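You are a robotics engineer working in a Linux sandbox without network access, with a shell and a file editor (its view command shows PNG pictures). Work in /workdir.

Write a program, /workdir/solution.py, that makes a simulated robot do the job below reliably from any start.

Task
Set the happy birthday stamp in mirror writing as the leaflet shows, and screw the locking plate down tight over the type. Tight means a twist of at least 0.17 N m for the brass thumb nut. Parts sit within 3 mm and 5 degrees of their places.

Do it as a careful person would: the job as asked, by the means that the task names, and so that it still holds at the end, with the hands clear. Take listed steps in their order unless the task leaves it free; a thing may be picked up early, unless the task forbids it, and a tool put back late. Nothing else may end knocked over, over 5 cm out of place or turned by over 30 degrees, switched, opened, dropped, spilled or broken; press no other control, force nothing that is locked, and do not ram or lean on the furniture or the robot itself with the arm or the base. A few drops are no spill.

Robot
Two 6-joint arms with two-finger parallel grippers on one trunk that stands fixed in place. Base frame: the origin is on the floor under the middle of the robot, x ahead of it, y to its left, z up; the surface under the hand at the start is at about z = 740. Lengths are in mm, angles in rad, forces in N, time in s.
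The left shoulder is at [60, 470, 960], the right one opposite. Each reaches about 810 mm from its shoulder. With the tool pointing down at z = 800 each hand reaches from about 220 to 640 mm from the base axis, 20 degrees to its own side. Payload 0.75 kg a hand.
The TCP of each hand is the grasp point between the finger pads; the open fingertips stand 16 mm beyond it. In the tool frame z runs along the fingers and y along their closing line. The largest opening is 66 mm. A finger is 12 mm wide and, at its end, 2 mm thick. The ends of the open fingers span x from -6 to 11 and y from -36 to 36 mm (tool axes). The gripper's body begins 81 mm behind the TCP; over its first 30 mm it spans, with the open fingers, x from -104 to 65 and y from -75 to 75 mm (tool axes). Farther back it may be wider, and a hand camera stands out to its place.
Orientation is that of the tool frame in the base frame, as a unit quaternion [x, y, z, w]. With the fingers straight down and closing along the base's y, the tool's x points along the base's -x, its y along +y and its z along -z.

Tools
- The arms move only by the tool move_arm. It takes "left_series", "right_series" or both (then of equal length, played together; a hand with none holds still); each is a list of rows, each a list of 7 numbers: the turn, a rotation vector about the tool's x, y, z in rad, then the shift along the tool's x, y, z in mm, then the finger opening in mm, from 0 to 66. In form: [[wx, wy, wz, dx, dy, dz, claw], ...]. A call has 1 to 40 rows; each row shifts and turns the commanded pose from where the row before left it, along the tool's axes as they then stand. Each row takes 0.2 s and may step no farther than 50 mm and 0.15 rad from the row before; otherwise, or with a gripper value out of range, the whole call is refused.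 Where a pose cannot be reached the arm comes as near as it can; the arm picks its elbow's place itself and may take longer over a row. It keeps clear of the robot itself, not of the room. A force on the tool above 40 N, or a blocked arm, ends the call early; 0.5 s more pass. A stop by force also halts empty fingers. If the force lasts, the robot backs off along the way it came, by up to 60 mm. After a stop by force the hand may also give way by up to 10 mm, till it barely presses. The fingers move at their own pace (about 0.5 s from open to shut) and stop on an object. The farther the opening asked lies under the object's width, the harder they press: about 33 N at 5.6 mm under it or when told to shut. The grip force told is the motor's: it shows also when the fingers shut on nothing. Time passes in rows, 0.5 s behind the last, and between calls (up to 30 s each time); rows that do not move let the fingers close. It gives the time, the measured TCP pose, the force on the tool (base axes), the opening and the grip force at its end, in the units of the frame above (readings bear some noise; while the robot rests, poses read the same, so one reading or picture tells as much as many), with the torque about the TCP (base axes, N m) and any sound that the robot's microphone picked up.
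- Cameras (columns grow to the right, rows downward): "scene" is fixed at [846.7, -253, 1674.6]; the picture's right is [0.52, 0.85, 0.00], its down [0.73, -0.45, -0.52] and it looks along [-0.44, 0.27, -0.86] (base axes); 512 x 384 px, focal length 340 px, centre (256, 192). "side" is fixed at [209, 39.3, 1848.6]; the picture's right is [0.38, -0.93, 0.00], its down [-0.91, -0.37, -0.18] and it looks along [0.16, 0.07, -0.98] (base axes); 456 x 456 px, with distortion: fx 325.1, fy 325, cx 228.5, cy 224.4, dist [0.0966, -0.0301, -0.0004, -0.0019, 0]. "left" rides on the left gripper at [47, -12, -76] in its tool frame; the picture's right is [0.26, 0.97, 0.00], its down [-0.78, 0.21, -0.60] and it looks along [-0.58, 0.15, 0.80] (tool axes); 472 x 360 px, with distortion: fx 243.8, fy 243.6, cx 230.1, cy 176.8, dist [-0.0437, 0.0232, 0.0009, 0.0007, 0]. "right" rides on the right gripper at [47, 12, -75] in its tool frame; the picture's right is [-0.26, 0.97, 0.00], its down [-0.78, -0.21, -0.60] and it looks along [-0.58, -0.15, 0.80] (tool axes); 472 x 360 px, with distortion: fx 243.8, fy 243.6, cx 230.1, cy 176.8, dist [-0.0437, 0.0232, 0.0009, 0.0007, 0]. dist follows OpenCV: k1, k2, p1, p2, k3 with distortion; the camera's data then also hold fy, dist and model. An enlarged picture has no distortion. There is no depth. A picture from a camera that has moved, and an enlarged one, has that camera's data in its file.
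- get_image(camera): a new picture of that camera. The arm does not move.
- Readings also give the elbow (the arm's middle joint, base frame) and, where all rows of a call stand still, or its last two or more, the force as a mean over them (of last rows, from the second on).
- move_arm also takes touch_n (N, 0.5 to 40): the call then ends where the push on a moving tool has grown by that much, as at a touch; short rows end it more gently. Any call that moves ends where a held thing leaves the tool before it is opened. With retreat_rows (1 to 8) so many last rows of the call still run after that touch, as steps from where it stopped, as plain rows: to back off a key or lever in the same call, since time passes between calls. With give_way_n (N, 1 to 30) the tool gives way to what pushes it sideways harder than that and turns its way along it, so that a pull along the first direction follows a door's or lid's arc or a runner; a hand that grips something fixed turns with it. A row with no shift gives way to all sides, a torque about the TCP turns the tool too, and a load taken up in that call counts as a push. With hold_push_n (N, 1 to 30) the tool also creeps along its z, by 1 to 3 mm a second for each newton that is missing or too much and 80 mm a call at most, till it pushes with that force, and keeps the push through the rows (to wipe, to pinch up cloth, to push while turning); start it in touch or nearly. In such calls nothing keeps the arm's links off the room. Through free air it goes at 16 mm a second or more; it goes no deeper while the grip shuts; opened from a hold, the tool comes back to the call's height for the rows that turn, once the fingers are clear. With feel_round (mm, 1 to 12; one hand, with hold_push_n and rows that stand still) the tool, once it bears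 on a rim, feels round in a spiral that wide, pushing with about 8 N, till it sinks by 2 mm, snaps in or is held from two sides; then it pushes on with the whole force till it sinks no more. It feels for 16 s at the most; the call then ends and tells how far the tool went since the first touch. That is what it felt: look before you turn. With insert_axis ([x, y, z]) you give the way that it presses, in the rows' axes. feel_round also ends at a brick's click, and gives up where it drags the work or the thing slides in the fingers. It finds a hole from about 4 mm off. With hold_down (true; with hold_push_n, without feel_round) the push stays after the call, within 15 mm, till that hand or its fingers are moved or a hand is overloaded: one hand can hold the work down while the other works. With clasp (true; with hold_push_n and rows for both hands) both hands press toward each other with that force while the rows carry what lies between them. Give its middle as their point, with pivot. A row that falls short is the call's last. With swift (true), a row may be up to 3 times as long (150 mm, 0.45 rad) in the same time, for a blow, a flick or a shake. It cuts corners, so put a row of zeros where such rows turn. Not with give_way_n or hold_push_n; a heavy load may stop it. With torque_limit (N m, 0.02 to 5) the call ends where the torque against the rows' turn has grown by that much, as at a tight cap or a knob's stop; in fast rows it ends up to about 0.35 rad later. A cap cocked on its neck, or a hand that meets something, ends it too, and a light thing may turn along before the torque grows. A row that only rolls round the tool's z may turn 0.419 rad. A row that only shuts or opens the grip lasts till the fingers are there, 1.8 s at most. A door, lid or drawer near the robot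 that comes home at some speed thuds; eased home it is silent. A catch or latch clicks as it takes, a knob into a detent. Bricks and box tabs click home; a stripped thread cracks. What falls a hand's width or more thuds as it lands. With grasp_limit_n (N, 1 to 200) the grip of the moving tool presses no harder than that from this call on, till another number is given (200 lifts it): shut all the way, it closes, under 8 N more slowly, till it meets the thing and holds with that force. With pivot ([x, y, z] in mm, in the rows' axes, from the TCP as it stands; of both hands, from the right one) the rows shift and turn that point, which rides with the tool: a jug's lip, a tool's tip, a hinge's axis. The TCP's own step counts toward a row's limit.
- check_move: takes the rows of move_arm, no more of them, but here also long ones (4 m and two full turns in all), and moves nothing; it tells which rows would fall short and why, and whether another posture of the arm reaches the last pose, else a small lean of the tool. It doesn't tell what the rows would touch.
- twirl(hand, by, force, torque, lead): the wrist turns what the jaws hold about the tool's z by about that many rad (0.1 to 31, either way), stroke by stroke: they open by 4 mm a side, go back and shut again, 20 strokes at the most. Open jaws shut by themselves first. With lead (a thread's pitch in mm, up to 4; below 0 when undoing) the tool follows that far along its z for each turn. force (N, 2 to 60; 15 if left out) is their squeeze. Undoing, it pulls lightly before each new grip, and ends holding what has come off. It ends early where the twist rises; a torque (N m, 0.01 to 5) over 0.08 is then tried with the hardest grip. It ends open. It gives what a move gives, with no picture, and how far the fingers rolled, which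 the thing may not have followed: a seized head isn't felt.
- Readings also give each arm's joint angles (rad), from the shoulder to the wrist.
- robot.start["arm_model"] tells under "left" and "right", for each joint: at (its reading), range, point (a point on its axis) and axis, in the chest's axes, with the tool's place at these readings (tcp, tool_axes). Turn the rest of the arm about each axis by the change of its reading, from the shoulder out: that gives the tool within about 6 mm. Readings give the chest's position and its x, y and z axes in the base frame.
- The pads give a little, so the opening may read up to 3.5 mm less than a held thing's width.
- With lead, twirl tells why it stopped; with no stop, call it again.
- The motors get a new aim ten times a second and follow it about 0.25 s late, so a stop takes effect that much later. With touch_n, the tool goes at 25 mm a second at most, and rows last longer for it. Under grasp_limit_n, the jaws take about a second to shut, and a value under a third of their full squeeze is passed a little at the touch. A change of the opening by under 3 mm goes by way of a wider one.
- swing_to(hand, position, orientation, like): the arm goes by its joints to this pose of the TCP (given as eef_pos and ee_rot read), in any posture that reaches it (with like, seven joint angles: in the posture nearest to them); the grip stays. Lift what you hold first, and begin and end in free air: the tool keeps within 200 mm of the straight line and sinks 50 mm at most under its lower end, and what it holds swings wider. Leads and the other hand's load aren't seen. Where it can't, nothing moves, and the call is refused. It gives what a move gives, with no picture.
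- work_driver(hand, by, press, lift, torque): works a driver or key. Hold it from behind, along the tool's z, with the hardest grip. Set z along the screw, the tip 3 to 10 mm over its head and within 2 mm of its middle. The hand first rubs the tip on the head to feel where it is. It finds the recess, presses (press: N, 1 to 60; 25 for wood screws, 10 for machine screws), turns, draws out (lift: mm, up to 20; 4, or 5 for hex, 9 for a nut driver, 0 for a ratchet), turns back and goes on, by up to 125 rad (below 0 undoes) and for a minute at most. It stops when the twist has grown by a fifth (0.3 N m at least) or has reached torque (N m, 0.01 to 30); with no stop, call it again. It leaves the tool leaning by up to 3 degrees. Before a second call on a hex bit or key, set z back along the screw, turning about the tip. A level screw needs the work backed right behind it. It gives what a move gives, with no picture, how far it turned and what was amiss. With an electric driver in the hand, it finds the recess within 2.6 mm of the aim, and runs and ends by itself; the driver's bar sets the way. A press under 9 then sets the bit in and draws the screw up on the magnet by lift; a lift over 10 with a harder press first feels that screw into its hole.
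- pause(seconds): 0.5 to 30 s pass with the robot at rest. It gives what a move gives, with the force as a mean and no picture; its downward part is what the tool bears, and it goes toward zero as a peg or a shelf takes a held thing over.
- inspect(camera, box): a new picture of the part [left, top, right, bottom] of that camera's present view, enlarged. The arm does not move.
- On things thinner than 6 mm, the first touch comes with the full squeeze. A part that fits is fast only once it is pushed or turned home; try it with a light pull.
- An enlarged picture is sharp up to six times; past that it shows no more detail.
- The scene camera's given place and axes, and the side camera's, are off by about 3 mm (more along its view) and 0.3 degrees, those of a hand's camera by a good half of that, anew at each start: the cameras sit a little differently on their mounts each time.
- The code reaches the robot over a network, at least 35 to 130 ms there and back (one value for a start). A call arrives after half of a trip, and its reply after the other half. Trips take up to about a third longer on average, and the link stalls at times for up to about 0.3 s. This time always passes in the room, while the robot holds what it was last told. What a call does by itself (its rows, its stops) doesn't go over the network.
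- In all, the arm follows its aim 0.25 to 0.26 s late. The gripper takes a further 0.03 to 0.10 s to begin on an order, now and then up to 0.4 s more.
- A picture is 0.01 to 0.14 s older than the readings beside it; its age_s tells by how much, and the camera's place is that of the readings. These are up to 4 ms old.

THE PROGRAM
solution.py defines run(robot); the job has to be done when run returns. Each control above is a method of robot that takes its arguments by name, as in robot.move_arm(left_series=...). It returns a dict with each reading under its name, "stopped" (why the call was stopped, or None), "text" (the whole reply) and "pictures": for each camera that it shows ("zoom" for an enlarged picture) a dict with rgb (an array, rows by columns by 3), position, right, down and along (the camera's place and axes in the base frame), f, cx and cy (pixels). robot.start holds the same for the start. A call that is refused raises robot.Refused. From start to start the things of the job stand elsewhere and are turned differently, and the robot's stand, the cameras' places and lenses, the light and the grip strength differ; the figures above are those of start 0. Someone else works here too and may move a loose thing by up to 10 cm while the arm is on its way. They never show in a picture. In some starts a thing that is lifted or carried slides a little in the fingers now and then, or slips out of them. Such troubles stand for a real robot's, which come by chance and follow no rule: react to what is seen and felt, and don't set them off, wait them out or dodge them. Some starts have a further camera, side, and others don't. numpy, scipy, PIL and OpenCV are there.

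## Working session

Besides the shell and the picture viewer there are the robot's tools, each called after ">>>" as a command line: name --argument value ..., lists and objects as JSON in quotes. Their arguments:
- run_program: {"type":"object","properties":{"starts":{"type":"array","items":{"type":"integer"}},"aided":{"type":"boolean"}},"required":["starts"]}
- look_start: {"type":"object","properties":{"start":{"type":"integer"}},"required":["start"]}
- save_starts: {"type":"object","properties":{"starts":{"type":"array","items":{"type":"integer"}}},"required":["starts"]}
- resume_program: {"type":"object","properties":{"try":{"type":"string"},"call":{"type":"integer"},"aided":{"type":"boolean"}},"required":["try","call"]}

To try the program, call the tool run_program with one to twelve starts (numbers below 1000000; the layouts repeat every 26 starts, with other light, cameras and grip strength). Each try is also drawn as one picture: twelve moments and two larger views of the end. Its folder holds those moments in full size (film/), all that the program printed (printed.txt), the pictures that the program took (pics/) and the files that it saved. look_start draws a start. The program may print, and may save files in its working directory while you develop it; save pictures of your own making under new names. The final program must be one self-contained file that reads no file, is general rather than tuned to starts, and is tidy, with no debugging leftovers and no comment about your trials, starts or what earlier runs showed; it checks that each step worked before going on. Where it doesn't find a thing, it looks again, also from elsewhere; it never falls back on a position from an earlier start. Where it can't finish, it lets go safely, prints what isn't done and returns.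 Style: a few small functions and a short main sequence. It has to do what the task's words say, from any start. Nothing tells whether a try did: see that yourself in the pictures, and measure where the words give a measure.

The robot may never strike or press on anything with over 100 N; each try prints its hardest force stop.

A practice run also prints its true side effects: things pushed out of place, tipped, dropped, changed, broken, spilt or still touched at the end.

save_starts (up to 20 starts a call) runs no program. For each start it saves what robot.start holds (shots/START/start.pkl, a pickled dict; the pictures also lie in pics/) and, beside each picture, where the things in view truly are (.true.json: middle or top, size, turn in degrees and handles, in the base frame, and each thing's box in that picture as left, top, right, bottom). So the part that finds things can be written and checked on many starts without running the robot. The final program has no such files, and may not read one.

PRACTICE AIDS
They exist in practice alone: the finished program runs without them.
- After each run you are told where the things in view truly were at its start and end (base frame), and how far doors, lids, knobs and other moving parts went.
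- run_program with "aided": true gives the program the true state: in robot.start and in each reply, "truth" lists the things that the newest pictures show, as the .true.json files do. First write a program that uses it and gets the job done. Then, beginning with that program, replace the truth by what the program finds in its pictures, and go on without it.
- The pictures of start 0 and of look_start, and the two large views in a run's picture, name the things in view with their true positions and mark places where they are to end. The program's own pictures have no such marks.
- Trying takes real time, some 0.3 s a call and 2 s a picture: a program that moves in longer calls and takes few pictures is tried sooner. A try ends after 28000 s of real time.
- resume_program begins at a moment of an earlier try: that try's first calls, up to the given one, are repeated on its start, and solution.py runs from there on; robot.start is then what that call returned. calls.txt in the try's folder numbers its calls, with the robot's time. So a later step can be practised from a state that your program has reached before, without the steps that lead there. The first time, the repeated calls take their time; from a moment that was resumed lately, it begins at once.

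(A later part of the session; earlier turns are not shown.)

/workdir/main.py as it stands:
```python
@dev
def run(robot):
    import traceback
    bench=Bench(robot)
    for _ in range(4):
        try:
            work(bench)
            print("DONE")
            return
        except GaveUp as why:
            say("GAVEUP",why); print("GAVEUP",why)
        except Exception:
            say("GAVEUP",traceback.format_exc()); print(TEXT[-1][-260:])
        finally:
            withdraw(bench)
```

```bash
cd /workdir && ls && wc -l src/*.py dbg.py main.py && cat src/a_geom.py src/b_vision.py src/c_things.py
```

```text
an1.py
an10.py
an11.py
an12.py
an13.py
an14.py
an15.py
an16.py
an17.py
an18.py
an19.py
an2.py
an20.py
an21.py
an22.py
an23.py
an24.py
an25.py
an26.py
an27.py
an28.py
an29.py
an3.py
an30.py
an31.py
an32.py
an33.py
an34.py
an35.py
an36.py
an37.py
an4.py
an40.py
an41.py
an42.py
an43.py
an44.py
an45.py
an46.py
an47.py
an48.py
an5.py
an50.py
an51.py
an52.py
an53.py
an54.py
an55.py
an56.py
an57.py
an58.py
an59.py
an6.py
an60.py
an61.py
an62.py
an63.py
an7.py
an8.py
an9.py
bposes.pkl
cal.pkl
cands.pkl
ck.py
data.pkl
dbg.py
dev.py
e1.py
e2.py
e3.py
e4.py
e5.py
e6.py
e7.py
e8.py
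e9.py
ed.py
faces.pkl
held.pkl
lg.sh
lib
lint.py
log.txt
main.py
main_std.py
main_x.py
mk.sh
mock.py
mon.sh
mon.txt
mont.py
o1.txt
o2.txt
off.py
p40.py
p41.py
p42.py
pics
plantest.py
plates.pkl
points.pkl
res18_1.pkl
res18_26.pkl
res18_29.pkl
res18_36.pkl
res18_38.pkl
res18_41.pkl
res18_42.pkl
runs
sh.py
shots
solution.py
src
src_bak030
src_bak032
src_bak035
src_bak039
src_bak040
start0
tw.py
v
    59 src/a_geom.py
   266 src/b_vision.py
    61 src/c_things.py
   208 src/d_arm.py
    99 src/e_calib.py
    89 src/f_find.py
   244 src/g_world.py
   161 src/h_plan.py
   435 src/i_skills.py
   268 src/j_main.py
    62 dbg.py
    15 main.py
  1967 total
import contextlib
import itertools

import cv2
import numpy as np
from scipy.optimize import least_squares
from scipy.spatial.transform import Rotation

X, Y, Z = np.eye(3)
DOWN = np.diag([-1.0, 1.0, -1.0])
rad, norm = np.radians, np.linalg.norm


class GaveUp(Exception):
    pass


# ---------------------------------------------------------------- poses (4 x 4, mm)

def rot(vector):
    return cv2.Rodrigues(np.asarray(vector, float))[0]


def frame(turn=np.eye(3), place=(0, 0, 0)):
    pose = np.eye(4)
    pose[:3, :3], pose[:3, 3] = turn, place
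    return pose


def shift(*place):
    return frame(place=place)


def spin(vector):
    return frame(rot(vector))


def inv(pose):
    return frame(pose[:3, :3].T, -pose[:3, :3].T @ pose[:3, 3])


def apply(pose, points):
    return np.asarray(points, float) @ pose[:3, :3].T + pose[:3, 3]


def twist(step):
    return frame(rot(step[3:]), step[:3])


def untwist(pose):
    turn = pose[:3, :3]
    sine = (turn - turn.T)[[2, 0, 1], [1, 2, 0]] / 2
    angle = np.arctan2(norm(sine), (np.trace(turn) - 1) / 2)
    vector = sine / np.sinc(angle / np.pi) if angle < 3 else cv2.Rodrigues(turn.copy())[0].ravel()
    return np.r_[pose[:3, 3], vector]


def heading(pose):
    return np.arctan2(pose[1, 0], pose[0, 0])


# ---------------------------------------------------------------- pictures and wire models

TONES = np.array([[0.33, 0.34, 0.33], [1, -1, 0], [0.35, 0.35, -0.7]], "f4")
FINGER = [[(x, y, z) for x, z, inner, outer in part for y in (inner, outer)] for part in (
    [(-4.5, 16.5, 0, 3), (8.3, 15, 0, 3), (26, -47, 6, 21), (-14, -60, 5, 21)],
    [(22, -45, 7, 21), (30, -52, 8, 23), (34, -60, 9, 23), (30, -68, 9, 23), (-14, -68, 8, 23), (-14, -50, 7, 21)])]


def camera_pose(picture):
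    axes = np.array([picture[k] for k in ("right", "down", "along")], float).T
    left, _, right = np.linalg.svd(axes)
    return frame(left @ right, picture["position"])


def zoom_box(picture, pose, point, zoom):
    """The part of a camera's picture that shows a point enlarged."""
    size, local = np.array(picture["rgb"].shape[1::-1]), apply(inv(pose), point)
    half = size / np.clip(zoom, 1, 6) / 2
    middle = np.clip([picture["cx"], picture["cy"]] + picture["f"] * local[:2] / local[2], half, size - half)
    return [round(v) for v in np.r_[middle - half, middle + half]]


def sample(image, pixels, how=cv2.INTER_LINEAR):
    shape = pixels.shape[:-1]
    grid = pixels.reshape(shape[0], -1, 2).astype("f4")
    return cv2.remap(image, grid, None, how).reshape(shape + image.shape[2:])


class View:
    """An undistorted picture, its camera's pose, its gradients and where nothing blocks the sight."""

    def __init__(self, picture, pose):
        self.rgb, self.pose, self.focal = picture["rgb"], pose, picture["f"]
        self.centre = np.array([picture["cx"], picture["cy"]])
        self.size = np.array(self.rgb.shape[1::-1])
        tone = self.rgb.astype("f4") @ TONES.T
        level = cv2.GaussianBlur(tone[..., 0], (0, 0), 3)[..., None] + 12
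        self.gx, self.gy = (cv2.Scharr(tone, -1, *d, scale=1 / 32) / level for d in ((1, 0), (0, 1)))
        self.open = np.pad(np.ones(self.size[::-1] - 6, "u1"), 3)
        self.fields, self.blocks = {}, []

    def pixels(self, local):
        return self.centre + self.focal * local[..., :2] / np.maximum(local[..., 2:], 1)

    def project(self, points):
        return self.pixels(apply(inv(self.pose), points))

    def on_level(self, pixel, height):
        ray = self.pose[:3, :3] @ np.r_[(pixel - self.centre) / self.focal, 1]
        return self.pose[:3, 3] + ray * (height - self.pose[2, 3]) / ray[2]

    def clear(self, pixels):
        return sample(self.open, pixels[:, None], cv2.INTER_NEAREST)[:, 0] > 0

    def hide(self, points, hidden=True):
        cv2.fillConvexPoly(self.open, cv2.convexHull(self.project(points).astype("i4")), int(not hidden))

    def cover(self, shape, pose, margin):
        """Masks a thing."""
        for box in shape.boxes:
            self.hide(apply(pose, corners_of(box + [[-margin], [margin]])))
        self.fields = {}

    def from_above(self, middle, half, scale):
        """The picture redrawn square to the table, round a point, at `scale` pixels a millimetre."""
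        size, pose = int(2 * half * scale), frame(np.diag([1.0, -1, -1]), self.pose[:3, 3])
        local = apply(inv(pose), middle)
        focal, centre = scale * local[2], size / 2 - scale * local[:2]
        rays = np.dstack([*np.meshgrid(np.arange(size) - centre[0], np.arange(size) - centre[1]), np.full((size, size), focal)])
        pixels = self.pixels(rays @ pose[:3, :3] @ self.pose[:3, :3])
        view = View({"rgb": sample(self.rgb, pixels), "f": focal, "cx": centre[0], "cy": centre[1]}, pose)
        view.open &= sample(self.open, pixels, cv2.INTER_NEAREST)
        return view

    def spots(self, scale):
        """Pixels with sharp edges of several directions round them; `scale` is in pixels a millimetre."""
        xx, xy, yy = (self.gx ** 2).sum(2), (self.gx * self.gy).sum(2), (self.gy ** 2).sum(2)
        sharp = np.maximum((xx + yy) ** 0.5 - cv2.GaussianBlur((xx + yy) ** 0.5, (0, 0), 2.5), 0)
        weight = self.open * sharp ** 2 / (sharp ** 2 + 0.012 ** 2) / (xx + yy + 1e-9)
        xx, xy, yy = (cv2.GaussianBlur(weight * t, (0, 0), 6.5 * scale) for t in (xx, xy, yy))
        corner = (xx + yy) / 2 - np.hypot((xx - yy) / 2, xy)
        peaks = np.argwhere((corner == cv2.dilate(corner, np.ones((2 * int(8 * scale) + 1,) * 2))) & (corner > 0.045))
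        return peaks[np.argsort(-corner[tuple(peaks.T)]), ::-1]

    def field(self, blur, border):
        """How near each pixel is to an edge of each of twelve directions."""
        if (blur, border) not in self.fields:
            a, b = (self.gx ** 2 - self.gy ** 2).sum(2), 2 * (self.gx * self.gy).sum(2)
            strength, angle = np.hypot(a, b) ** 0.5, np.arctan2(b, a) / 2
            grid = np.dstack(np.meshgrid(*map(np.arange, self.size)))
            step = np.dstack([np.cos(angle), np.sin(angle)])
            ridge = (strength >= sample(strength, grid + step)) & (strength >= sample(strength, grid - step))
            edge = ridge * self.open * strength ** 2 / (strength ** 2 + 0.02 ** 2)
            block = np.ones((2 * int(blur / 1.5) + 1,) * 2)
            layers = [edge * np.maximum(np.cos(2 * angle - k * np.pi / 6), 0) ** 3 for k in range(12)]
            layers = np.array([cv2.GaussianBlur(cv2.dilate(e.astype("f4"), block), (0, 0), blur / 2) for e in layers])
            self.fields[blur, border] = np.pad(layers - layers.mean(0), ((0,), (border,), (border,)))
        return self.fields[blur, border]


class Shape:
    """Points on a thing's edges, and the boxes that hide them.

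    Signed edges are brighter on their left. On a round thing, the upright lines show only as its outline.
    """

    def __init__(self, lines, boxes, step, signed=(), is_round=False):
        points, ways, flags = [], [], []
        for i, (a, b) in enumerate(np.array([*lines, *signed], float)):
            n = max(1, round(norm((b - a) / step)))
            points += list(a + np.outer((np.arange(n) + 0.5) / n, b - a))
            ways += [(b - a) / norm(b - a)] * n
            flags += [i >= len(lines)] * n
        self.points, self.ways, self.signed = np.array(points), np.array(ways), np.array(flags)
        self.outline = np.flatnonzero(is_round & (self.ways[:, 2] > 0.9))
        self.boxes = np.array(boxes, float) + [[0.12], [-0.12]]
        self.corners = np.concatenate([corners_of(box) for box in boxes])
        self.middle = (self.corners.min(0) + self.corners.max(0)) / 2

    def seen(self, view, pose):
        """The visible points: index, pixel, direction in the picture, place before the camera."""
        relative = inv(view.pose) @ pose
        hidden = np.zeros(len(self.points), bool)
        for place, boxes in [(pose, self.boxes), *view.blocks]:
            points = apply(inv(place) @ pose, self.points)
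            cuts = (boxes[:, :, None] - points) / (apply(inv(place), view.pose[:3, 3]) - points + 1e-6)
            hidden |= (cuts.max(1).min(-1) > np.maximum(cuts.min(1).max(-1), 0)).any(0)
        outward = self.points[self.outline, :2]
        sight = inv(relative)[:2, 3] - outward
        hidden[self.outline] |= abs((sight * outward).sum(1)) > 0.135 * norm(sight, axis=1) * norm(outward, axis=1)
        local = apply(relative, self.points)
        pixels = view.pixels(local)
        along = view.pixels(local + 0.1 * self.ways @ relative[:3, :3].T) - pixels
        length = norm(along, axis=1)
        k = np.flatnonzero(~hidden & (local[:, 2] > 20) & (length * local[:, 2] > 0.025 * view.focal))
        return k, pixels[k], along[k] / length[k, None], local[k]


def corners_of(box):
    return np.array(list(itertools.product(*zip(*box))), float)


def box_lines(box):
    corners = corners_of(box)
    return [(corners[i], corners[i | bit]) for i in range(8) for bit in (1, 2, 4) if not i & bit]


def loop(corners):
    return list(zip(corners, [*corners[1:], corners[0]]))


def rectangle(x0, x1, y0, y1, z):
    return loop([(x0, y0, z), (x1, y0, z), (x1, y1, z), (x0, y1, z)])


def circle(radius, z, x=0, n=16):
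    return [(x + radius * np.cos(a), radius * np.sin(a), z) for a in np.arange(n) * 2 * np.pi / n]


def nearest_edges(view, pixels, along, reach, signed):
    """For each model point: the normal, the distance along it to a fitting edge, and that edge's quality."""
    normal, steps = along[:, ::-1] * [-1, 1], np.arange(-reach - 1, reach + 1.01, 0.5)
    grid = (pixels[:, None, None] + normal[:, None, None] * steps[:, None, None]
            + along[:, None, None] * np.array([[-2.0], [0], [2]]))
    gx, gy = (sum(np.moveaxis(sample(g, grid), 2, 0)) / 3 for g in (view.gx, view.gy))
    nx, ny = normal[:, 0, None, None], normal[:, 1, None, None]
    across = gx * nx + gy * ny
    strength = norm(across, axis=2) * ~(signed[:, None] & (across[..., 0] > 0))
    middle = strength[:, 1:-1]
    quality = np.maximum(middle - 2 * norm(gx * ny - gy * nx, axis=2)[:, 1:-1], 0)
    quality = quality / (quality + 0.02) * (middle >= strength[:, :-2]) * (middle > strength[:, 2:])
    quality *= sample(view.open, grid[:, 1:-1, 1], cv2.INTER_NEAREST)
    i, j = np.arange(len(pixels)), np.argmax(quality * np.exp(-0.5 * (steps[1:-1] / (0.6 * reach)) ** 2), 1)
    a, b, c = strength[i, j], strength[i, j + 1], strength[i, j + 2]
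    return normal, steps[j + 1] + np.clip(0.25 * (a - c) / np.minimum(a - 2 * b + c, -1e-6), -0.5, 0.5), quality[i, j]


def measure(shape, view, pose, reach):
    k, pixels, along, local = shape.seen(view, pose)
    clear = view.clear(pixels) if len(k) else []
    if not any(clear):
        return np.zeros((0, 6)), np.zeros(0), np.zeros(0), k[:0]
    k, local = k[clear], local[clear]
    normal, gap, quality = nearest_edges(view, pixels[clear], along[clear], reach, shape.signed[k])
    slope = np.c_[normal, -(normal * local[:, :2]).sum(1) / local[:, 2]] * view.focal / local[:, 2:]
    slope = slope @ view.pose[:3, :3].T @ pose[:3, :3]
    return np.c_[slope, np.cross(shape.points[k], slope)], gap, quality, k


def fit(shape, view, pose, spread=(20, 20, 20, 0.2, 0.2, 0.2), reaches=(6, 4, 3, 2, 2), axes=np.eye(3)):
    """Draws the model onto the picture's edges, free by `spread` along and about `axes`. Gives the fit (0 to 1) and pose."""
    root = np.kron(np.eye(2), axes.T @ pose[:3, :3]) / np.array(spread)[:, None]
    first, prior = pose, root.T @ root
    for reach in reaches:
        slopes, gaps, quality, _ = measure(shape, view, pose, reach)
        pull, step = prior @ untwist(inv(first) @ pose), np.zeros(6)
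        for _ in range(3):
            weighted = slopes.T * quality / (1 + ((gaps - slopes @ step) / (0.35 * reach)) ** 2) * 2 / reach ** 2
            step = np.linalg.solve(weighted @ slopes + prior, weighted @ gaps - pull)
        pose = pose @ twist(step)
    hits = quality * np.exp(-0.5 * ((gaps - slopes @ step) / (0.4 * reaches[-1])) ** 2)
    return hits.sum() / max(len(hits), min(len(shape.points) / 8, 90)), pose


def support(shape, view, pose):
    """The share of a model's edges that the picture shows, with most weight on the side where it shows fewest."""
    k, pixels, along, _ = shape.seen(view, pose)
    if len(k) < 20:
        return 0
    normal, gaps, quality = nearest_edges(view, pixels, along, 2, shape.signed[k])
    outward = normal * np.sign((normal * (pixels - view.project(apply(pose, shape.middle)))).sum(1))[:, None]
    sides = np.maximum(outward @ np.array(circle(1, 0, n=12))[:, :2].T, 0) ** 2
    shares = quality * np.exp(-0.5 * (gaps / 0.8) ** 2) @ sides / (np.where(view.clear(pixels), 1, 0.6) @ sides + 0.01 * len(k))
    return (shares.min() + np.median(shares)) / 2 * (sides.mean(0).min() > 0.03)


def evidence(shape, view, pose):
    """How much the picture speaks for a pose: edges that it shows count for it, missing ones against."""
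    _, gaps, quality, _ = measure(shape, view, pose, 2)
    return (quality * np.exp(-0.5 * (gaps / 0.9) ** 2) - 0.3).sum()


def layers(along):
    return np.round(np.arctan2(along[:, 1], along[:, 0]) * 12 / np.pi + 6).astype(int) % 12


def glide(shape, view, poses, length, width, step, keep):
    """Shifts the model at each pose within its plane, lengthwise and sideways, and gives the best distinct poses."""
    grid = np.mgrid[-length:length + 0.1:step, -width:width + 0.1:step].reshape(2, -1).T
    field, found, kept = view.field(3, 1), [], []
    for pose in poses:
        k, _, along, local = shape.seen(view, pose)
        pixels = view.pixels(local.astype("f4") + (grid @ pose[:3, :2].T @ view.pose[:3, :3]).astype("f4")[:, None])
        column, row = np.moveaxis(np.clip(pixels + 1.5, 0, view.size + 1).astype(int), -1, 0)
        scores = field[layers(along), row, column].sum(1)
        found += [(scores[i], pose @ shift(*grid[i], 0)) for i in np.argsort(-scores)[:40]]
    for _, pose in sorted(found, key=lambda f: -f[0]):
        if len(kept) < keep and all(norm(pose[:3, 3] - other[:3, 3]) > 2.2 * step for other in kept):
            kept.append(pose)
    return kept


def search(shape, view, poses, reach, blur, keep):
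    """Slides the model at each pose over the picture, by up to `reach` pixels, and gives the best poses."""
    stride = max(1, int(blur / 1.4))
    reach = stride * int(np.ceil(reach / stride))
    field = view.field(blur, 2 * reach + 1)
    windows = np.lib.stride_tricks.sliding_window_view(field, (2 * reach + 1,) * 2, (1, 2))[..., ::stride, ::stride]
    found = []
    for pose in poses:
        k, pixels, along, local = shape.seen(view, pose)
        near = ((pixels > -reach) & (pixels < view.size + reach - 1)).all(1)
        if near.sum() < 10:
            continue
        column, row = np.round(pixels[near]).astype(int).T + reach + 1
        scores = windows[layers(along[near]), row, column].sum(0) / len(k)
        middle = local[near].mean(0)
        slide = np.array(np.unravel_index(scores.argmax(), scores.shape))[::-1] * stride - reach
        found.append((scores.max(), shift(*view.pose[:3, :2] @ slide * middle[2] / view.focal) @ pose))
    return [pose for _, pose in sorted(found, key=lambda f: -f[0])[:keep]]


def best(results):
    return max(results, key=lambda result: result[0], default=(0, None))


# ---------------------------------------------------------------- the things

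TABLE, BOARD = 740, 749
FLOOR, RIM, PLATE_SEAT, NUT_SEAT, STUD_TOP, TYPE_TOP = 12, 17, 19, 23, 38, 45.5        # heights in the holder
TWIST, STROKE = 0.22, 1.3        # N m that a tight nut has to withstand, and rad that it is turned at a time
LEAFLET_STEPS = [["leaf", "flower", "H", "A", "P"], ["P", "Y", "flower", "leaf"], ["B", "I", "R", "T"], ["H", "D", "A", "Y"]]
POCKETS = [((n - 1) * 8.4 - i * 16.8, y) for n, y in ((9, 16.8), (8, -16.8)) for i in range(n)]
STUDS = (112, -112)
STROKES = {
    "P": [[(4, -5), (4, 5), (-1.5, 5), (-3.5, 3.7), (-3.5, 0.7), (-1.5, -0.5), (4, -0.5)]],
    "Y": [[(-4, 5), (0, -0.2), (4, 5)], [(0, -0.2), (0, -5)]],
    "B": [[(-1.5, 0.3), (-4, -1.3), (-4, -3.4), (-2, -5), (4, -5), (4, 5), (-1.5, 5), (-3.2, 3.6), (-3.2, 1.5), (-1.5, 0.3),
           (4, 0.3)]],
    "I": [[(-2.6, 5), (2.6, 5)], [(0, 5), (0, -5)], [(-2.6, -5), (2.6, -5)]],
    "H": [[(-4, -5), (-4, 5)], [(4, -5), (4, 5)], [(-4, 0), (4, 0)]],
    "A": [[(-4.1, -5), (0, 5), (4.1, -5)], [(-2.7, -2), (2.7, -2)]],
    "R": [[(4, -5), (4, 5), (-1.5, 5), (-3.5, 3.7), (-3.5, 0.8), (-1.5, -0.4), (4, -0.4)], [(-0.3, -0.5), (-4, -5)]],
    "T": [[(-4, 5), (4, 5)], [(0, 5), (0, -5)]],
    "D": [[(4, -5), (4, 5), (-0.5, 5), (-4, 2.3), (-4, -2.3), (-0.5, -5), (4, -5)]],
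    "leaf": [[(x * (1 - y * y / 25), y) for y in range(-5, 6)] for x in (-2.6, -1.2, 1.2, 2.6)],
    "flower": [[(x, y)] + [(x + u, y + v) for u, v, _ in circle(1, 0)] for x, y, _ in circle(3.5, 0, n=12)[1::2] + [(0, 0, 0)]]}
INKS = {"flower": (0.5, -1, 0.4), "leaf": (-1, 0.7, -0.1)}        # how their colours stand out, in log RGB
SYMMETRIC = ("H", "I", "leaf", "flower")

TYPE_BOXES = np.array([[(-6.9, -10.85, 0), (6.9, 10.85, 5.9)], [(-6.9, -7.4, 5.9), (6.9, 7.4, 29.6)],
                       [(-6.1, -6.6, 29.6), (6.1, 6.6, 31.6)]])
TYPE_LINES = box_lines(TYPE_BOXES[1]) + rectangle(-6.1, 6.1, -6.6, 6.6, 31.6)
TYPE = Shape(box_lines(TYPE_BOXES[0]) + TYPE_LINES, TYPE_BOXES, 1.5)
NUT_PARTS = [(6.8, 0, 4), (12, 4, 14)]        # hub and disc: radius, bottom, top
NUT = Shape([line for radius, z in [(3.9, 0), (6.8, 0), (12, 4), (12, 14), (3.9, 14)] for line in loop(circle(radius, z, n=int(3.4 * radius)))]
            + [line for radius, low, high in NUT_PARTS for line in zip(circle(radius, low, n=24), circle(radius, high, n=24))],
            [[(-x, -y, low), (x, y, high)] for radius, low, high in NUT_PARTS for x, y, _ in circle(radius, 0, n=24)[1:6]], 2.5, is_round=True)
PLATE_TOP = (rectangle(-126, 126, -29, 29, 4) + rectangle(-76, 76, -29, 29, 4)[1::2]
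             + [((-76, y, 4), (76, y, 4)) for y in (-24.9, -8.7, 8.7, 24.9)])
PLATE_BOXES = np.array([[(-126, -29, 0), (-76.2, 29, 4)], [(76.2, -29, 0), (126, 29, 4)], [(-126, -8.7, 0), (126, 8.7, 4)],
                        [(-126, 24.9, 0), (126, 29, 4)], [(-126, -29, 0), (126, -24.9, 4)]])
PLATE = Shape(PLATE_TOP + rectangle(-126, 126, -29, 29, 0) + [line for x in STUDS for line in loop(circle(3.9, 4, x, 8))],
              PLATE_BOXES, (5, 3, 3))
WORK_BOARD = Shape(rectangle(-160, 160, -340, 340, 0), [[(-160, -340, -9), (160, 340, 0)]], 8)
LEAFLET = Shape(rectangle(0, 297, -210, 210, 0) + rectangle(197, 229, 73, 194, 0) + rectangle(27, 60, -195, -73, 0)
                + rectangle(104, 140, 83, 200, 0), [[(0, -210, -3), (297, 210, 0)]], 6)


def stamp_with(parts):
    """The holder with the parts that are in it. The few edges across its length are marked more densely."""
    lines = rectangle(-127, 127, -34.6, 34.6, RIM)[1:]
    boxes = [[(-127, -34.6, 0), (127, 34.6, RIM)]] + [[(x - 3, -3, RIM), (x + 3, 3, STUD_TOP)] for x in STUDS]
    stripe, free = rectangle(-99.2, 99.2, -34, -29.8, RIM + 0.5), set(POCKETS)
    for part in parts:
        place = part.pose[:3, 3]
        boxes += list(part.shape.boxes + place)
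        free = {pocket for pocket in free if norm(place[:2] - pocket) > 1}
        lines += [line + place for line in (PLATE_TOP if part.shape is PLATE else TYPE_LINES)]
    signed = [(b, a) for y in (16.8, -16.8) for a, b in rectangle(-127, 127, y - 11.6, y + 11.6, RIM)[::2]]
    signed += [(b, a) for x, y in sorted(free) for a, b in rectangle(x - 7.65, x + 7.65, y - 11.6, y + 11.6, RIM)[1::2]]
    return Shape(lines, boxes, (7, 3, 6), signed + stripe + stripe[1::2] * 4)


HOLDER = stamp_with([])
```

```bash
cd /workdir && cat src/i_skills.py
```

```text
# ---------------------------------------------------------------- taking and putting

def refit(shape, view, pose, reach, spread):
    """A thing up to `reach` mm from where it is expected: how well it is seen, and its pose."""
    scale = view.focal / norm(pose[:3, 3] - view.pose[:3, 3])
    found = [fit(shape, view, start, spread) for start in [pose] + search(shape, view, [pose], 4 * round(reach * scale / 4), 4, 1)]
    return best(found if shape is PLATE else [(likeness(shape, view, pose), pose) for _, pose in found])


def settle(arm, pose, claw=None):
    """Moves the tool straight to a pose and takes out what is left sideways with the wrist."""
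    for _ in range(2):
        arm.line(pose, claw)
        tip = apply(arm.pose, 12 * Z)
        miss = apply(pose, 12 * Z) - tip
        say("  settle", miss)
        if abs(miss[2]) < 2:
            break
        if abs(miss[2]) > 5:
            arm.resync()
    if norm(miss[:2]) > 1.3:
        arm.play([arm.aim + arm.trim(tip, miss)])


def check_load(bench, view, loose=False):
    """Measures how the load sits in the fingers, more freely if it may sit `loose`; False if it is gone."""
    arm, load = bench.load
    if arm.gap < 8:
        say("  GONE", arm.gap)
        back = (bench.lost - arm.pose[:3, 3])[:2]
        bench.load, bench.lost = None, np.r_[arm.pose[:2, 3] + back / max(1, norm(back) / 30), BOARD]
        return False
    bench.lost = arm.pose[:3, 3]
    pose, axes, pivot = arm.pose @ load.pose, arm.pose[:3, :3], arm.pose @ shift(2, 0, 12)
    if load.shape is TYPE:
        view.hide(apply(pose, corners_of([(-9, -8, 8), (9, 8, 34)])), False)

    def rated(score, seen):
        sure, name, _ = read_glyph(view, seen, [load.name]) if load.name in STROKES else (0, None, None)
        return score * (min(1, sure / 0.62) if name else 1), seen

    def merit(found):
        return evidence(load.shape, view, found[1]) - min(1000 * norm(untwist(inv(pose) @ found[1])[3:]) ** 2, 30)

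    spread = (2, 1, 2, 0.012, 0.015, 0.012) if loose else (0.4, 0.3, 0.4, 0.006, 0.012, 0.006)
    score, seen = rated(*fit(load.shape, view, pose, spread, axes=axes))
    if score < 0.45 or loose:
        angles = np.arange(-24, 25, 1.5 if load.shape is PLATE else 4) if score < 0.45 else [0]
        poses = search(load.shape, view, [pivot @ spin(Y * angle) @ inv(pivot) @ pose for angle in rad(angles)], 32, 4, 4)
        others = [rated(*fit(load.shape, view, p, (3, 3, 3, 0.012, 0.04, 0.012), axes=axes)) for p in poses]
        others = [(s, p) for s, p in others if s > max(score + 0.1 * (not loose), 0.5) and abs((p - pose)[:3, 3] @ axes[:, 1]) < 3]
        score, seen = max([(score, seen)] + others, key=merit)
    say("  held", score, deg(inv(pose) @ seen), arm.gap)
    if score > 0.4:
        load.pose = inv(arm.pose) @ seen
    return True


def look_again(bench, arm, thing, pose):
    """Checks from close by that a thing is at a pose, and enters it as it is seen. False if it is not there."""
    view = bench.look_at(arm, apply(pose, thing.shape.middle), 1 if thing.shape is PLATE else 1.5)
    score, seen = refit(thing.shape, view, pose, 12, (8, 8, 6, 0.04, 0.04, 0.1))
    note("hover", view, [(thing.shape, seen)], score)
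    say("  hover", score, deg(inv(pose) @ seen))
    bench.things = [other for other in bench.things if other is not thing]
    there = score > (0.23 if leans(pose) else 0.35)
    if there:
        thing.score = 0
        bench.update(thing, view, score, seen)
    elif thing.shape is PLATE:
        thing.pose = bench.locate(PLATE, pose, "plate")
    else:
        bench.observe(view)
        return False
    bench.things.append(thing)
    return there


def free_neighbour(bench, thing):
    """The type or nut that stands close beside a thing, if there is one; one in the holder counts as loose from now on."""
    seated = {Thing(TYPE, bench.holder @ part.pose, part.name): part for part in bench.placed if not bench.covered()}
    others = [t for t in [*bench.things, *seated] if t is not thing and t.shape is not PLATE and norm(t.middle() - thing.middle()) < 38]
    other = min(others, key=lambda t: norm(t.middle() - thing.middle()), default=None)
    if other in seated:
        bench.place([part for part in bench.placed if part is not seated[other]])
        bench.things.append(other)
    return other


def pick(bench, thing, goals, may_clear=True):
    """Takes a thing, or what is in its way. Gives where it is to go and whether that is a goal; None if the hand stays empty."""
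    for _ in range(4):
        cost, arm, tool, k, destination, final = plan(bench, thing, goals)
        say("plan", thing.name, thing.middle().round(), arm.name, cost, final, "tilt", np.degrees(np.arccos(-tool[2, 2])), k)
        cramp = strain(bench, bench.relief(thing), tool[None], GRASPS[thing.shape].widths[[k]], 10).min() if cost > 35 else 0
        other = cramp > 35 and may_clear and thing.shape is not PLATE and free_neighbour(bench, thing)
        if other:
            return pick(bench, other, [], False)
        if cramp > 110 or not np.isfinite(cost):
            bench.things.remove(thing)
            return None
        bench.travel(arm, backed(tool), 66)
        before, name = thing.pose, thing.name
        if not look_again(bench, arm, thing, before) or thing.name != name:
            return None
        change = untwist(inv(before) @ thing.pose)
        tool = thing.pose @ inv(before) @ tool
        if norm(change[:3]) < 10 and norm(change[3:]) < 0.12 and arm.solve(tool, 0) is not None:
            break
    grasps, lying, bench.origin = GRASPS[thing.shape], thing.pose, thing.pose
    width, grasp = grasps.widths[k], grasps.poses[k]
    if thing.shape is PLATE:
        settle(arm, shift(0, 0, 10) @ tool)
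    settle(arm, tool, opening(width, 9.5))
    arm.grip(0)
    if abs(arm.gap + 1 - width) > 2.5:
        say("  missed", arm.gap)
        bench.failures.append(tool)
        arm.grip(opening(width, 9.5))
        arm.line(backed(arm.pose))
        bench.things.remove(thing)
        return None
    held, grip = inv(arm.pose) @ lying, apply(grasp, (2, 0, 10))
    turn = rot(np.cross(held[:3, :3] @ grasp[:3, 1], Y)) @ held[:3, :3]
    thing.pose, bench.load = frame(turn, apply(held, grip) * [1, 0, 1]) @ shift(*-grip), (arm, thing)
    if thing.shape is not PLATE or final:
        arm.line(shift(0, 0, PLATE_HOVER if thing.shape is PLATE else HOVER) @ arm.pose)
        view = bench.look_at(arm, apply(arm.pose, 16 * Z), 1 if thing.shape is PLATE else 2)
        kept = check_load(bench, view, True)
        note("lifted", view, [(thing.shape, arm.pose @ thing.pose)])
        if not kept:
            thing.pose = lying
            return None
    bench.things.remove(thing)
    return destination, final


def let_go(arm, play):
    """Opens the fingers by `play` a side and draws the hand back."""
    arm.grip(min(66, arm.gap + 2 * play + 1.2))
    arm.line(backed(arm.pose))


def put_down(bench, pose):
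    """Sets the load down, or slides the plate on its battens, and looks how it lies."""
    arm, load = bench.load
    pose, settled = (pose, pose) if load.shape is PLATE else resting_place(bench, pose)
    if load.shape is not PLATE or norm((arm.pose @ load.pose - pose)[:3, 3]) > 60:
        bench.travel(arm, shift(0, 0, HOVER) @ pose @ inv(load.pose))
        if not check_load(bench, bench.look_at(arm, apply(arm.pose, 16 * Z), 2)):
            return
        if load.shape is not PLATE:
            pose, settled = resting_place(bench, settled)
            if norm((arm.pose @ load.pose - pose)[:2, 3]) > 20:
                bench.travel(arm, shift(0, 0, HOVER) @ pose @ inv(load.pose))
    arm.line(shift(0, 0, 1.5 if load.shape is PLATE else -3) @ pose @ inv(load.pose), pace=12)
    say("  put", deg(inv(pose) @ arm.pose @ load.pose))
    load.pose, bench.load, bench.lost = settled, None, settled[:3, 3]
    let_go(arm, 8)
    arm.grip(66)
    look_again(bench, arm, load, settled)


# ---------------------------------------------------------------- fitting parts to the holder

def track_holder(bench, view, point, anew=False, turn=1.5):
    """Measures the holder, which may have shifted, or turned about a point by some degrees. False if it is not seen.

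    `anew` means that it has been out of sight, so that it may be far off.
    """
    stamp, old, lift = bench.stamp, bench.holder, 1.5 if anew else 0.7
    poses = [shift(*point) @ spin(Z * angle) @ shift(*-point) @ old for angle in rad(np.arange(-turn, turn + 0.1, 1.5))]
    poses = [old] + glide(stamp, view, poses, 8, 8, 1, 4) + (glide(stamp, view, [old], 105, 12, 1.5, 3) if anew else [])
    found = [fit(stamp, view, pose, (2, 2, lift, 0.008, 0.008, 0.02), (4, 3, 2, 2)) for pose in poses]

    def moved(pose):
        return apply(pose @ inv(old), point) - point

    score, holder = max(found, key=lambda f: evidence(stamp, view, f[1]) - min(0.6 * norm(moved(f[1])), 8) - (moved(f[1])[2] / lift) ** 2)
    say("  holder", score, deg(inv(old) @ holder))
    if score < 0.35 or norm(moved(holder)) > 11:
        return False
    bench.holder = level(holder, holder[2, 3])
    return True


def relocate(bench):
    bench.holder = level(bench.locate(bench.stamp, bench.holder, "holder"), BOARD)


def view_holder(bench, x, slant=0):
    """Measures the holder afresh in a picture from above of the place `x` along it, and gives that picture."""
    for _ in range(3):
        point = apply(bench.holder, (x, 0, 30))
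        view = bench.view_from_above(point, 190, 1.5, heading(bench.holder) % np.pi - np.pi / 2, slant)
        if view:
            view.blocks = []
            seen = track_holder(bench, view, point, True, 6)
            view.blocks = [(bench.holder, bench.stamp.boxes)]
            note("above", view, [(bench.stamp, bench.holder)])
            if seen:
                return view
        relocate(bench)
    raise GaveUp("the holder is not to be seen")


def sight(bench, goal, zoom, anew=False):
    """Takes a picture and gives the load's pose relative to its goal, or None if the load or the holder is gone."""
    arm, load = bench.load
    view = bench.look_at(arm, apply(arm.pose, 30 * Z), zoom)
    if not check_load(bench, view, anew):
        return None
    pose, view.blocks = arm.pose @ load.pose, []
    view.cover(load.shape, pose, 0.8)
    seen = track_holder(bench, view, pose[:3, 3], anew)
    say("   load", deg(inv(bench.holder @ goal) @ pose))
    note("sight", view, [(load.shape, pose), (bench.stamp, bench.holder)], 0, arm.name, arm.joints, arm.aim, goal)
    return untwist(inv(bench.holder @ goal) @ pose) if seen else None


def over(bench, goal, height, aside=0):
    """The tool's pose that holds the load above its goal."""
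    return bench.holder @ shift(aside, 0, height) @ goal @ inv(bench.load[1].pose)


def arrive(bench, goal, height, zoom, aside=0):
    """Brings the load above its goal and gives its offset from it; looks for the holder if that has been moved."""
    arm = bench.load[0]
    for _ in range(3):
        bench.travel(arm, over(bench, goal, height, aside))
        offset = sight(bench, goal, zoom, True)
        if offset is not None or not bench.load:
            return offset
        relocate(bench)
    return None


def press_in(bench, goal, offset, entry, depth, radius, sway=0.0):
    """Lowers the load, now at `offset` from its goal, to the height `entry` and works it `depth` down from there."""
    arm, load = bench.load
    foot = (arm.pose @ load.pose)[:3, 3]
    arm.wiggle_down(foot, apply(bench.holder @ goal, entry * Z) - foot, -offset[5] * (load.shape is not NUT), depth, radius, sway)


def insert(bench, goal):
    """Lowers the held type into its pocket, steering by the hand's camera. True if it is in."""
    arm, entry, pressed, inside = bench.load[0], RIM - FLOOR, 0, 0
    aside = 3 * np.sign([goal[0, 3] - t.pose[0, 3] for t in bench.placed if norm(t.pose[:3, 3] - goal[:3, 3]) < 20]).sum()
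    offset = arrive(bench, goal, HOVER + 2, 1.2, aside)
    for _ in range(12):
        if offset is None:
            return False
        if offset[2] < 3.5 and norm(offset[:2]) < 2.2:
            if offset[2] < 1.8 or inside:
                return True
            press_in(bench, goal, offset, offset[2], 4, 1.2)
            inside += 1
        elif offset[2] > entry + 7 or norm(offset[:2]) > 4.5 or pressed % 2:
            if offset[2] < entry + 3:
                arm.line(over(bench, goal, entry + 14, aside / 2))
            arm.line(over(bench, goal, entry + 3.5, aside / 3))
            pressed += pressed % 2
        else:
            press_in(bench, goal, offset, entry, 5, 2.4 + 0.2 * pressed, 0.004 * pressed)
            pressed += 1
        offset = sight(bench, goal, 1.6)
    return False


def line_up(bench, goal, height):
    """Steers the load by the wrist till the shoulder alone would sink it to `height` over its goal. Gives its offset."""
    arm, load = bench.load
    for k in range(8):
        offset = sight(bench, goal, 1.1)
        if offset is None:
            return None
        foot = (arm.pose @ load.pose)[:3, 3]
        miss = apply(bench.holder @ goal, height * Z) - foot
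        change = arm.trim(foot, miss, -offset[5], -miss[2]) * [0, 0, 0, 1, 1, 1]
        step = arm.rates(foot) @ change
        say("  line", step[:3] @ bench.holder[:3, :3], step[5] * 1000)
        if (abs(np.r_[step[:3] @ bench.holder[:3, :2], step[5]]) < np.array([0.9, 0.5, 0.006]) * (1 + k / 6)).all():
            break
        arm.nudge(change)
    return offset


def lay_plate(bench, goal):
    """Lowers the held plate over the types and studs; lifts it and begins anew where it sticks. True if it is down."""
    if len(bench.placed) < len(POCKETS):
        return False
    arm, load = bench.load
    offset, gate = arrive(bench, goal, PLATE_HOVER, 1.1), TYPE_TOP - 2 - goal[2, 3]
    for _ in range(6):
        if offset is None:
            return False
        lowering = np.eye(6)[1] / -arm.rates((arm.pose @ load.pose)[:3, 3])[2, 1]
        arm.follow([arm.solutions(over(bench, goal, gate)[None])[0][0] - 10 * lowering], pace=15)
        arm.nudge(np.zeros(6))
        offset = line_up(bench, goal, gate)
        if offset is None:
            return False
        ease, stuck = arm.aim - arm.joints, 0
        arm.nudge(lowering * (offset[2] - gate + 2), 5)
        offset = sight(bench, goal, 1.1)
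        while offset is not None and offset[2] > 2.5 and stuck < (3 if norm(offset[:2]) < 3.5 else 1):
            height, through = offset[2], offset[2] + goal[2, 3] < STUD_TOP - 4
            press_in(bench, goal, offset, height, height + 2 if through else 6, 1.3 + 0.4 * stuck, 0.006 + 0.002 * stuck)
            arm.relax(ease)
            offset = sight(bench, goal, 1.1)
            stuck = stuck + 1 if offset is not None and offset[2] > height - 2 else 0
        if offset is None or offset[2] < 4.5:
            return offset is not None
        arm.line(shift(0, 0, gate + 22 - offset[2]) @ arm.pose)
        offset = sight(bench, goal, 1.1, True)
    return False


def start_nut(bench, goal):
    """Puts the held nut on a stud and gives it a first turn. True if it has slipped over the stud's end."""
    arm, pressed = bench.load[0], 0
    offset = arrive(bench, goal, 25, 1.3)
    for _ in range(12):
        if offset is None:
            return False
        if offset[2] < -3.5 and norm(offset[:2]) < 4.5:
            arm.roll(2.75, 0.4, 0, torque_limit=0.08)
            bench.load = None
            return True
        if offset[2] > 7 or norm(offset[:2]) > 4 or pressed % 2:
            if offset[2] < 3:
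                arm.line(shift(0, 0, 14) @ arm.pose)
            arm.line(over(bench, goal, 4))
            pressed += pressed % 2
        else:
            press_in(bench, goal, offset, 0, 5, 1.8 + 0.2 * pressed)
            pressed += 1
        offset = sight(bench, goal, 1.3)
    return False


# ---------------------------------------------------------------- screwing

def see_nut(bench, arm, x, height):
    """Looks at the nut on the stud at `x`, expected at a height. Gives its pose, or None if it is not there."""
    stud = bench.holder @ shift(x, 0, height)
    view = arm.look(stud[:3, 3], 1.2)
    score, nut = refit(NUT, view, stud, 9, (3, 3, 3, 0.02, 0.02, 0.01))
    view.cover(NUT, nut, 1)
    tracked = track_holder(bench, view, stud[:3, 3], turn=9)
    note("nut", view, [(NUT, nut), (bench.stamp, bench.holder)], score)
    say("  nut", score, deg(inv(bench.holder) @ nut), deg(inv(arm.pose) @ nut)[:3])
    if score < 0.3 or tracked and norm((nut - bench.holder @ shift(x, 0, 0))[:2, 3]) > 7:
        return None
    return nut


def centre_on_nut(bench, arm, x, height):
    """Brings the open fingers round the nut, just clear of the plate. Gives the nut's height, or None if it is not seen."""
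    for attempt in range(7):
        nut = see_nut(bench, arm, x, height)
        if nut is not None:
            height, tip = np.clip((inv(bench.holder) @ nut)[2, 3], NUT_SEAT, STUD_TOP), apply(arm.pose, 12 * Z)
            miss = apply(nut, 7 * Z) - tip
            if norm(miss[:2]) < 4.5 and abs(miss[2]) < 9:
                deep = -3 - attempt / 4 < miss[2] < 1.8 + attempt / 2 + np.clip(height - NUT_SEAT - 1.5, 0, 3)
                arm.nudge(arm.trim(tip, miss * (norm(miss[:2]) > 1.2), 0, -miss[2] * (miss[2] < -1.5 or not deep)))
                if deep:
                    return height
                continue
        point = apply(bench.holder, (x, 0, height + 7)) if nut is None else tip + miss
        tool = frame(rot(np.cross(arm.pose[:3, 2], -Z)) @ arm.pose[:3, :3], point) @ shift(0, 0, -12)
        arm.line(shift(0, 0, 18) @ arm.pose, 46)
        arm.line(shift(0, 0, 18) @ tool)
        if nut is not None:
            settle(arm, tool, 40)
    return None


def run_down(bench, arm, x, height):
    """Spins the nut down its stud, nearly a turn at a stroke, until it meets the plate. False if there is no nut."""
    stops = met = 0
    for _ in range(20):
        arm.roll(-2.75, 0.4, 40)
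        height = centre_on_nut(bench, arm, x, height)
        if height is None:
            return False
        stopped = arm.roll(2.75, 0.4 if height > NUT_SEAT + 3 and not stops else 0.145, 0, torque_limit=0.07)["stopped"]
        stops, met = (stops + 1, met + 1) if stopped else (stops, 0)
        say("  stroke", arm.rolled(), arm.gap, arm.torque)
        if met and height < NUT_SEAT + 1.5 * met:
            return True
    raise GaveUp("a nut does not run down its stud")


def grip_stud(bench, arm, x, upright):
    """Takes hold of a stud or the nut on it; if `upright`, with the tool vertical and its slim side toward the other stud."""
    pose, grasps = shift(x, 0, NUT_SEAT + (0.8 if upright else 2)), GRASPS[NUT]
    for _ in range(3):
        costs, tools = rate(bench, bench.relief(), NUT, bench.holder @ pose, 8)
        costs = costs[bench.arms.index(arm)] + (10 * grasps.final + 100 * np.sign(x) * grasps.poses[:, 0, 0] if upright else 0)
        k = np.argmin(costs)
        if not np.isfinite(costs[k]):
            raise GaveUp("a stud is out of reach")
        bench.fly(arm, backed(tools[k]), 66)
        if track_holder(bench, arm.look(apply(bench.holder, pose[:3, 3]), 1.1), tools[k][:3, 3], True, 6):
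            settle(arm, bench.holder @ pose @ grasps.poses[k], 42)
            arm.grip(0)
            say("  stud", arm.name, arm.gap, arm.rolled(), k)
            if arm.gap > (20 if upright else 3):
                return
            let_go(arm, 20)
        elif not any(other.gap < 30 for other in bench.arms):
            relocate(bench)
    raise GaveUp("a stud could not be gripped")


def tighten(bench, arm, x, start):
    """Turns a nut on, from a fresh grip at each stroke, until its twist stops the hand, which keeps hold. True if it gave no more."""
    for stroke in range(40):
        arm.roll(start, 0.4, 40)
        if centre_on_nut(bench, arm, x, NUT_SEAT) is None:
            raise GaveUp("a nut is not to be seen on its stud")
        arm.grip(0)
        begin, gap = arm.rolled(), arm.gap
        if gap > 21:
            reply = arm.roll(start + STROKE, 0.1, 0, torque_limit=TWIST)
            say("  twist", arm.name, stroke, gap, arm.gap, arm.rolled() - begin, reply[arm.name + "_wrist_torque"][2], bool(reply["stopped"]))
            if arm.partner.gap < 21:
                raise GaveUp("the holder got away")
            if "torque" in (reply["stopped"] or "") and arm.gap > 21:
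                return stroke == 0 and arm.rolled() - begin < 0.45
    raise GaveUp("a nut does not get tight")
```

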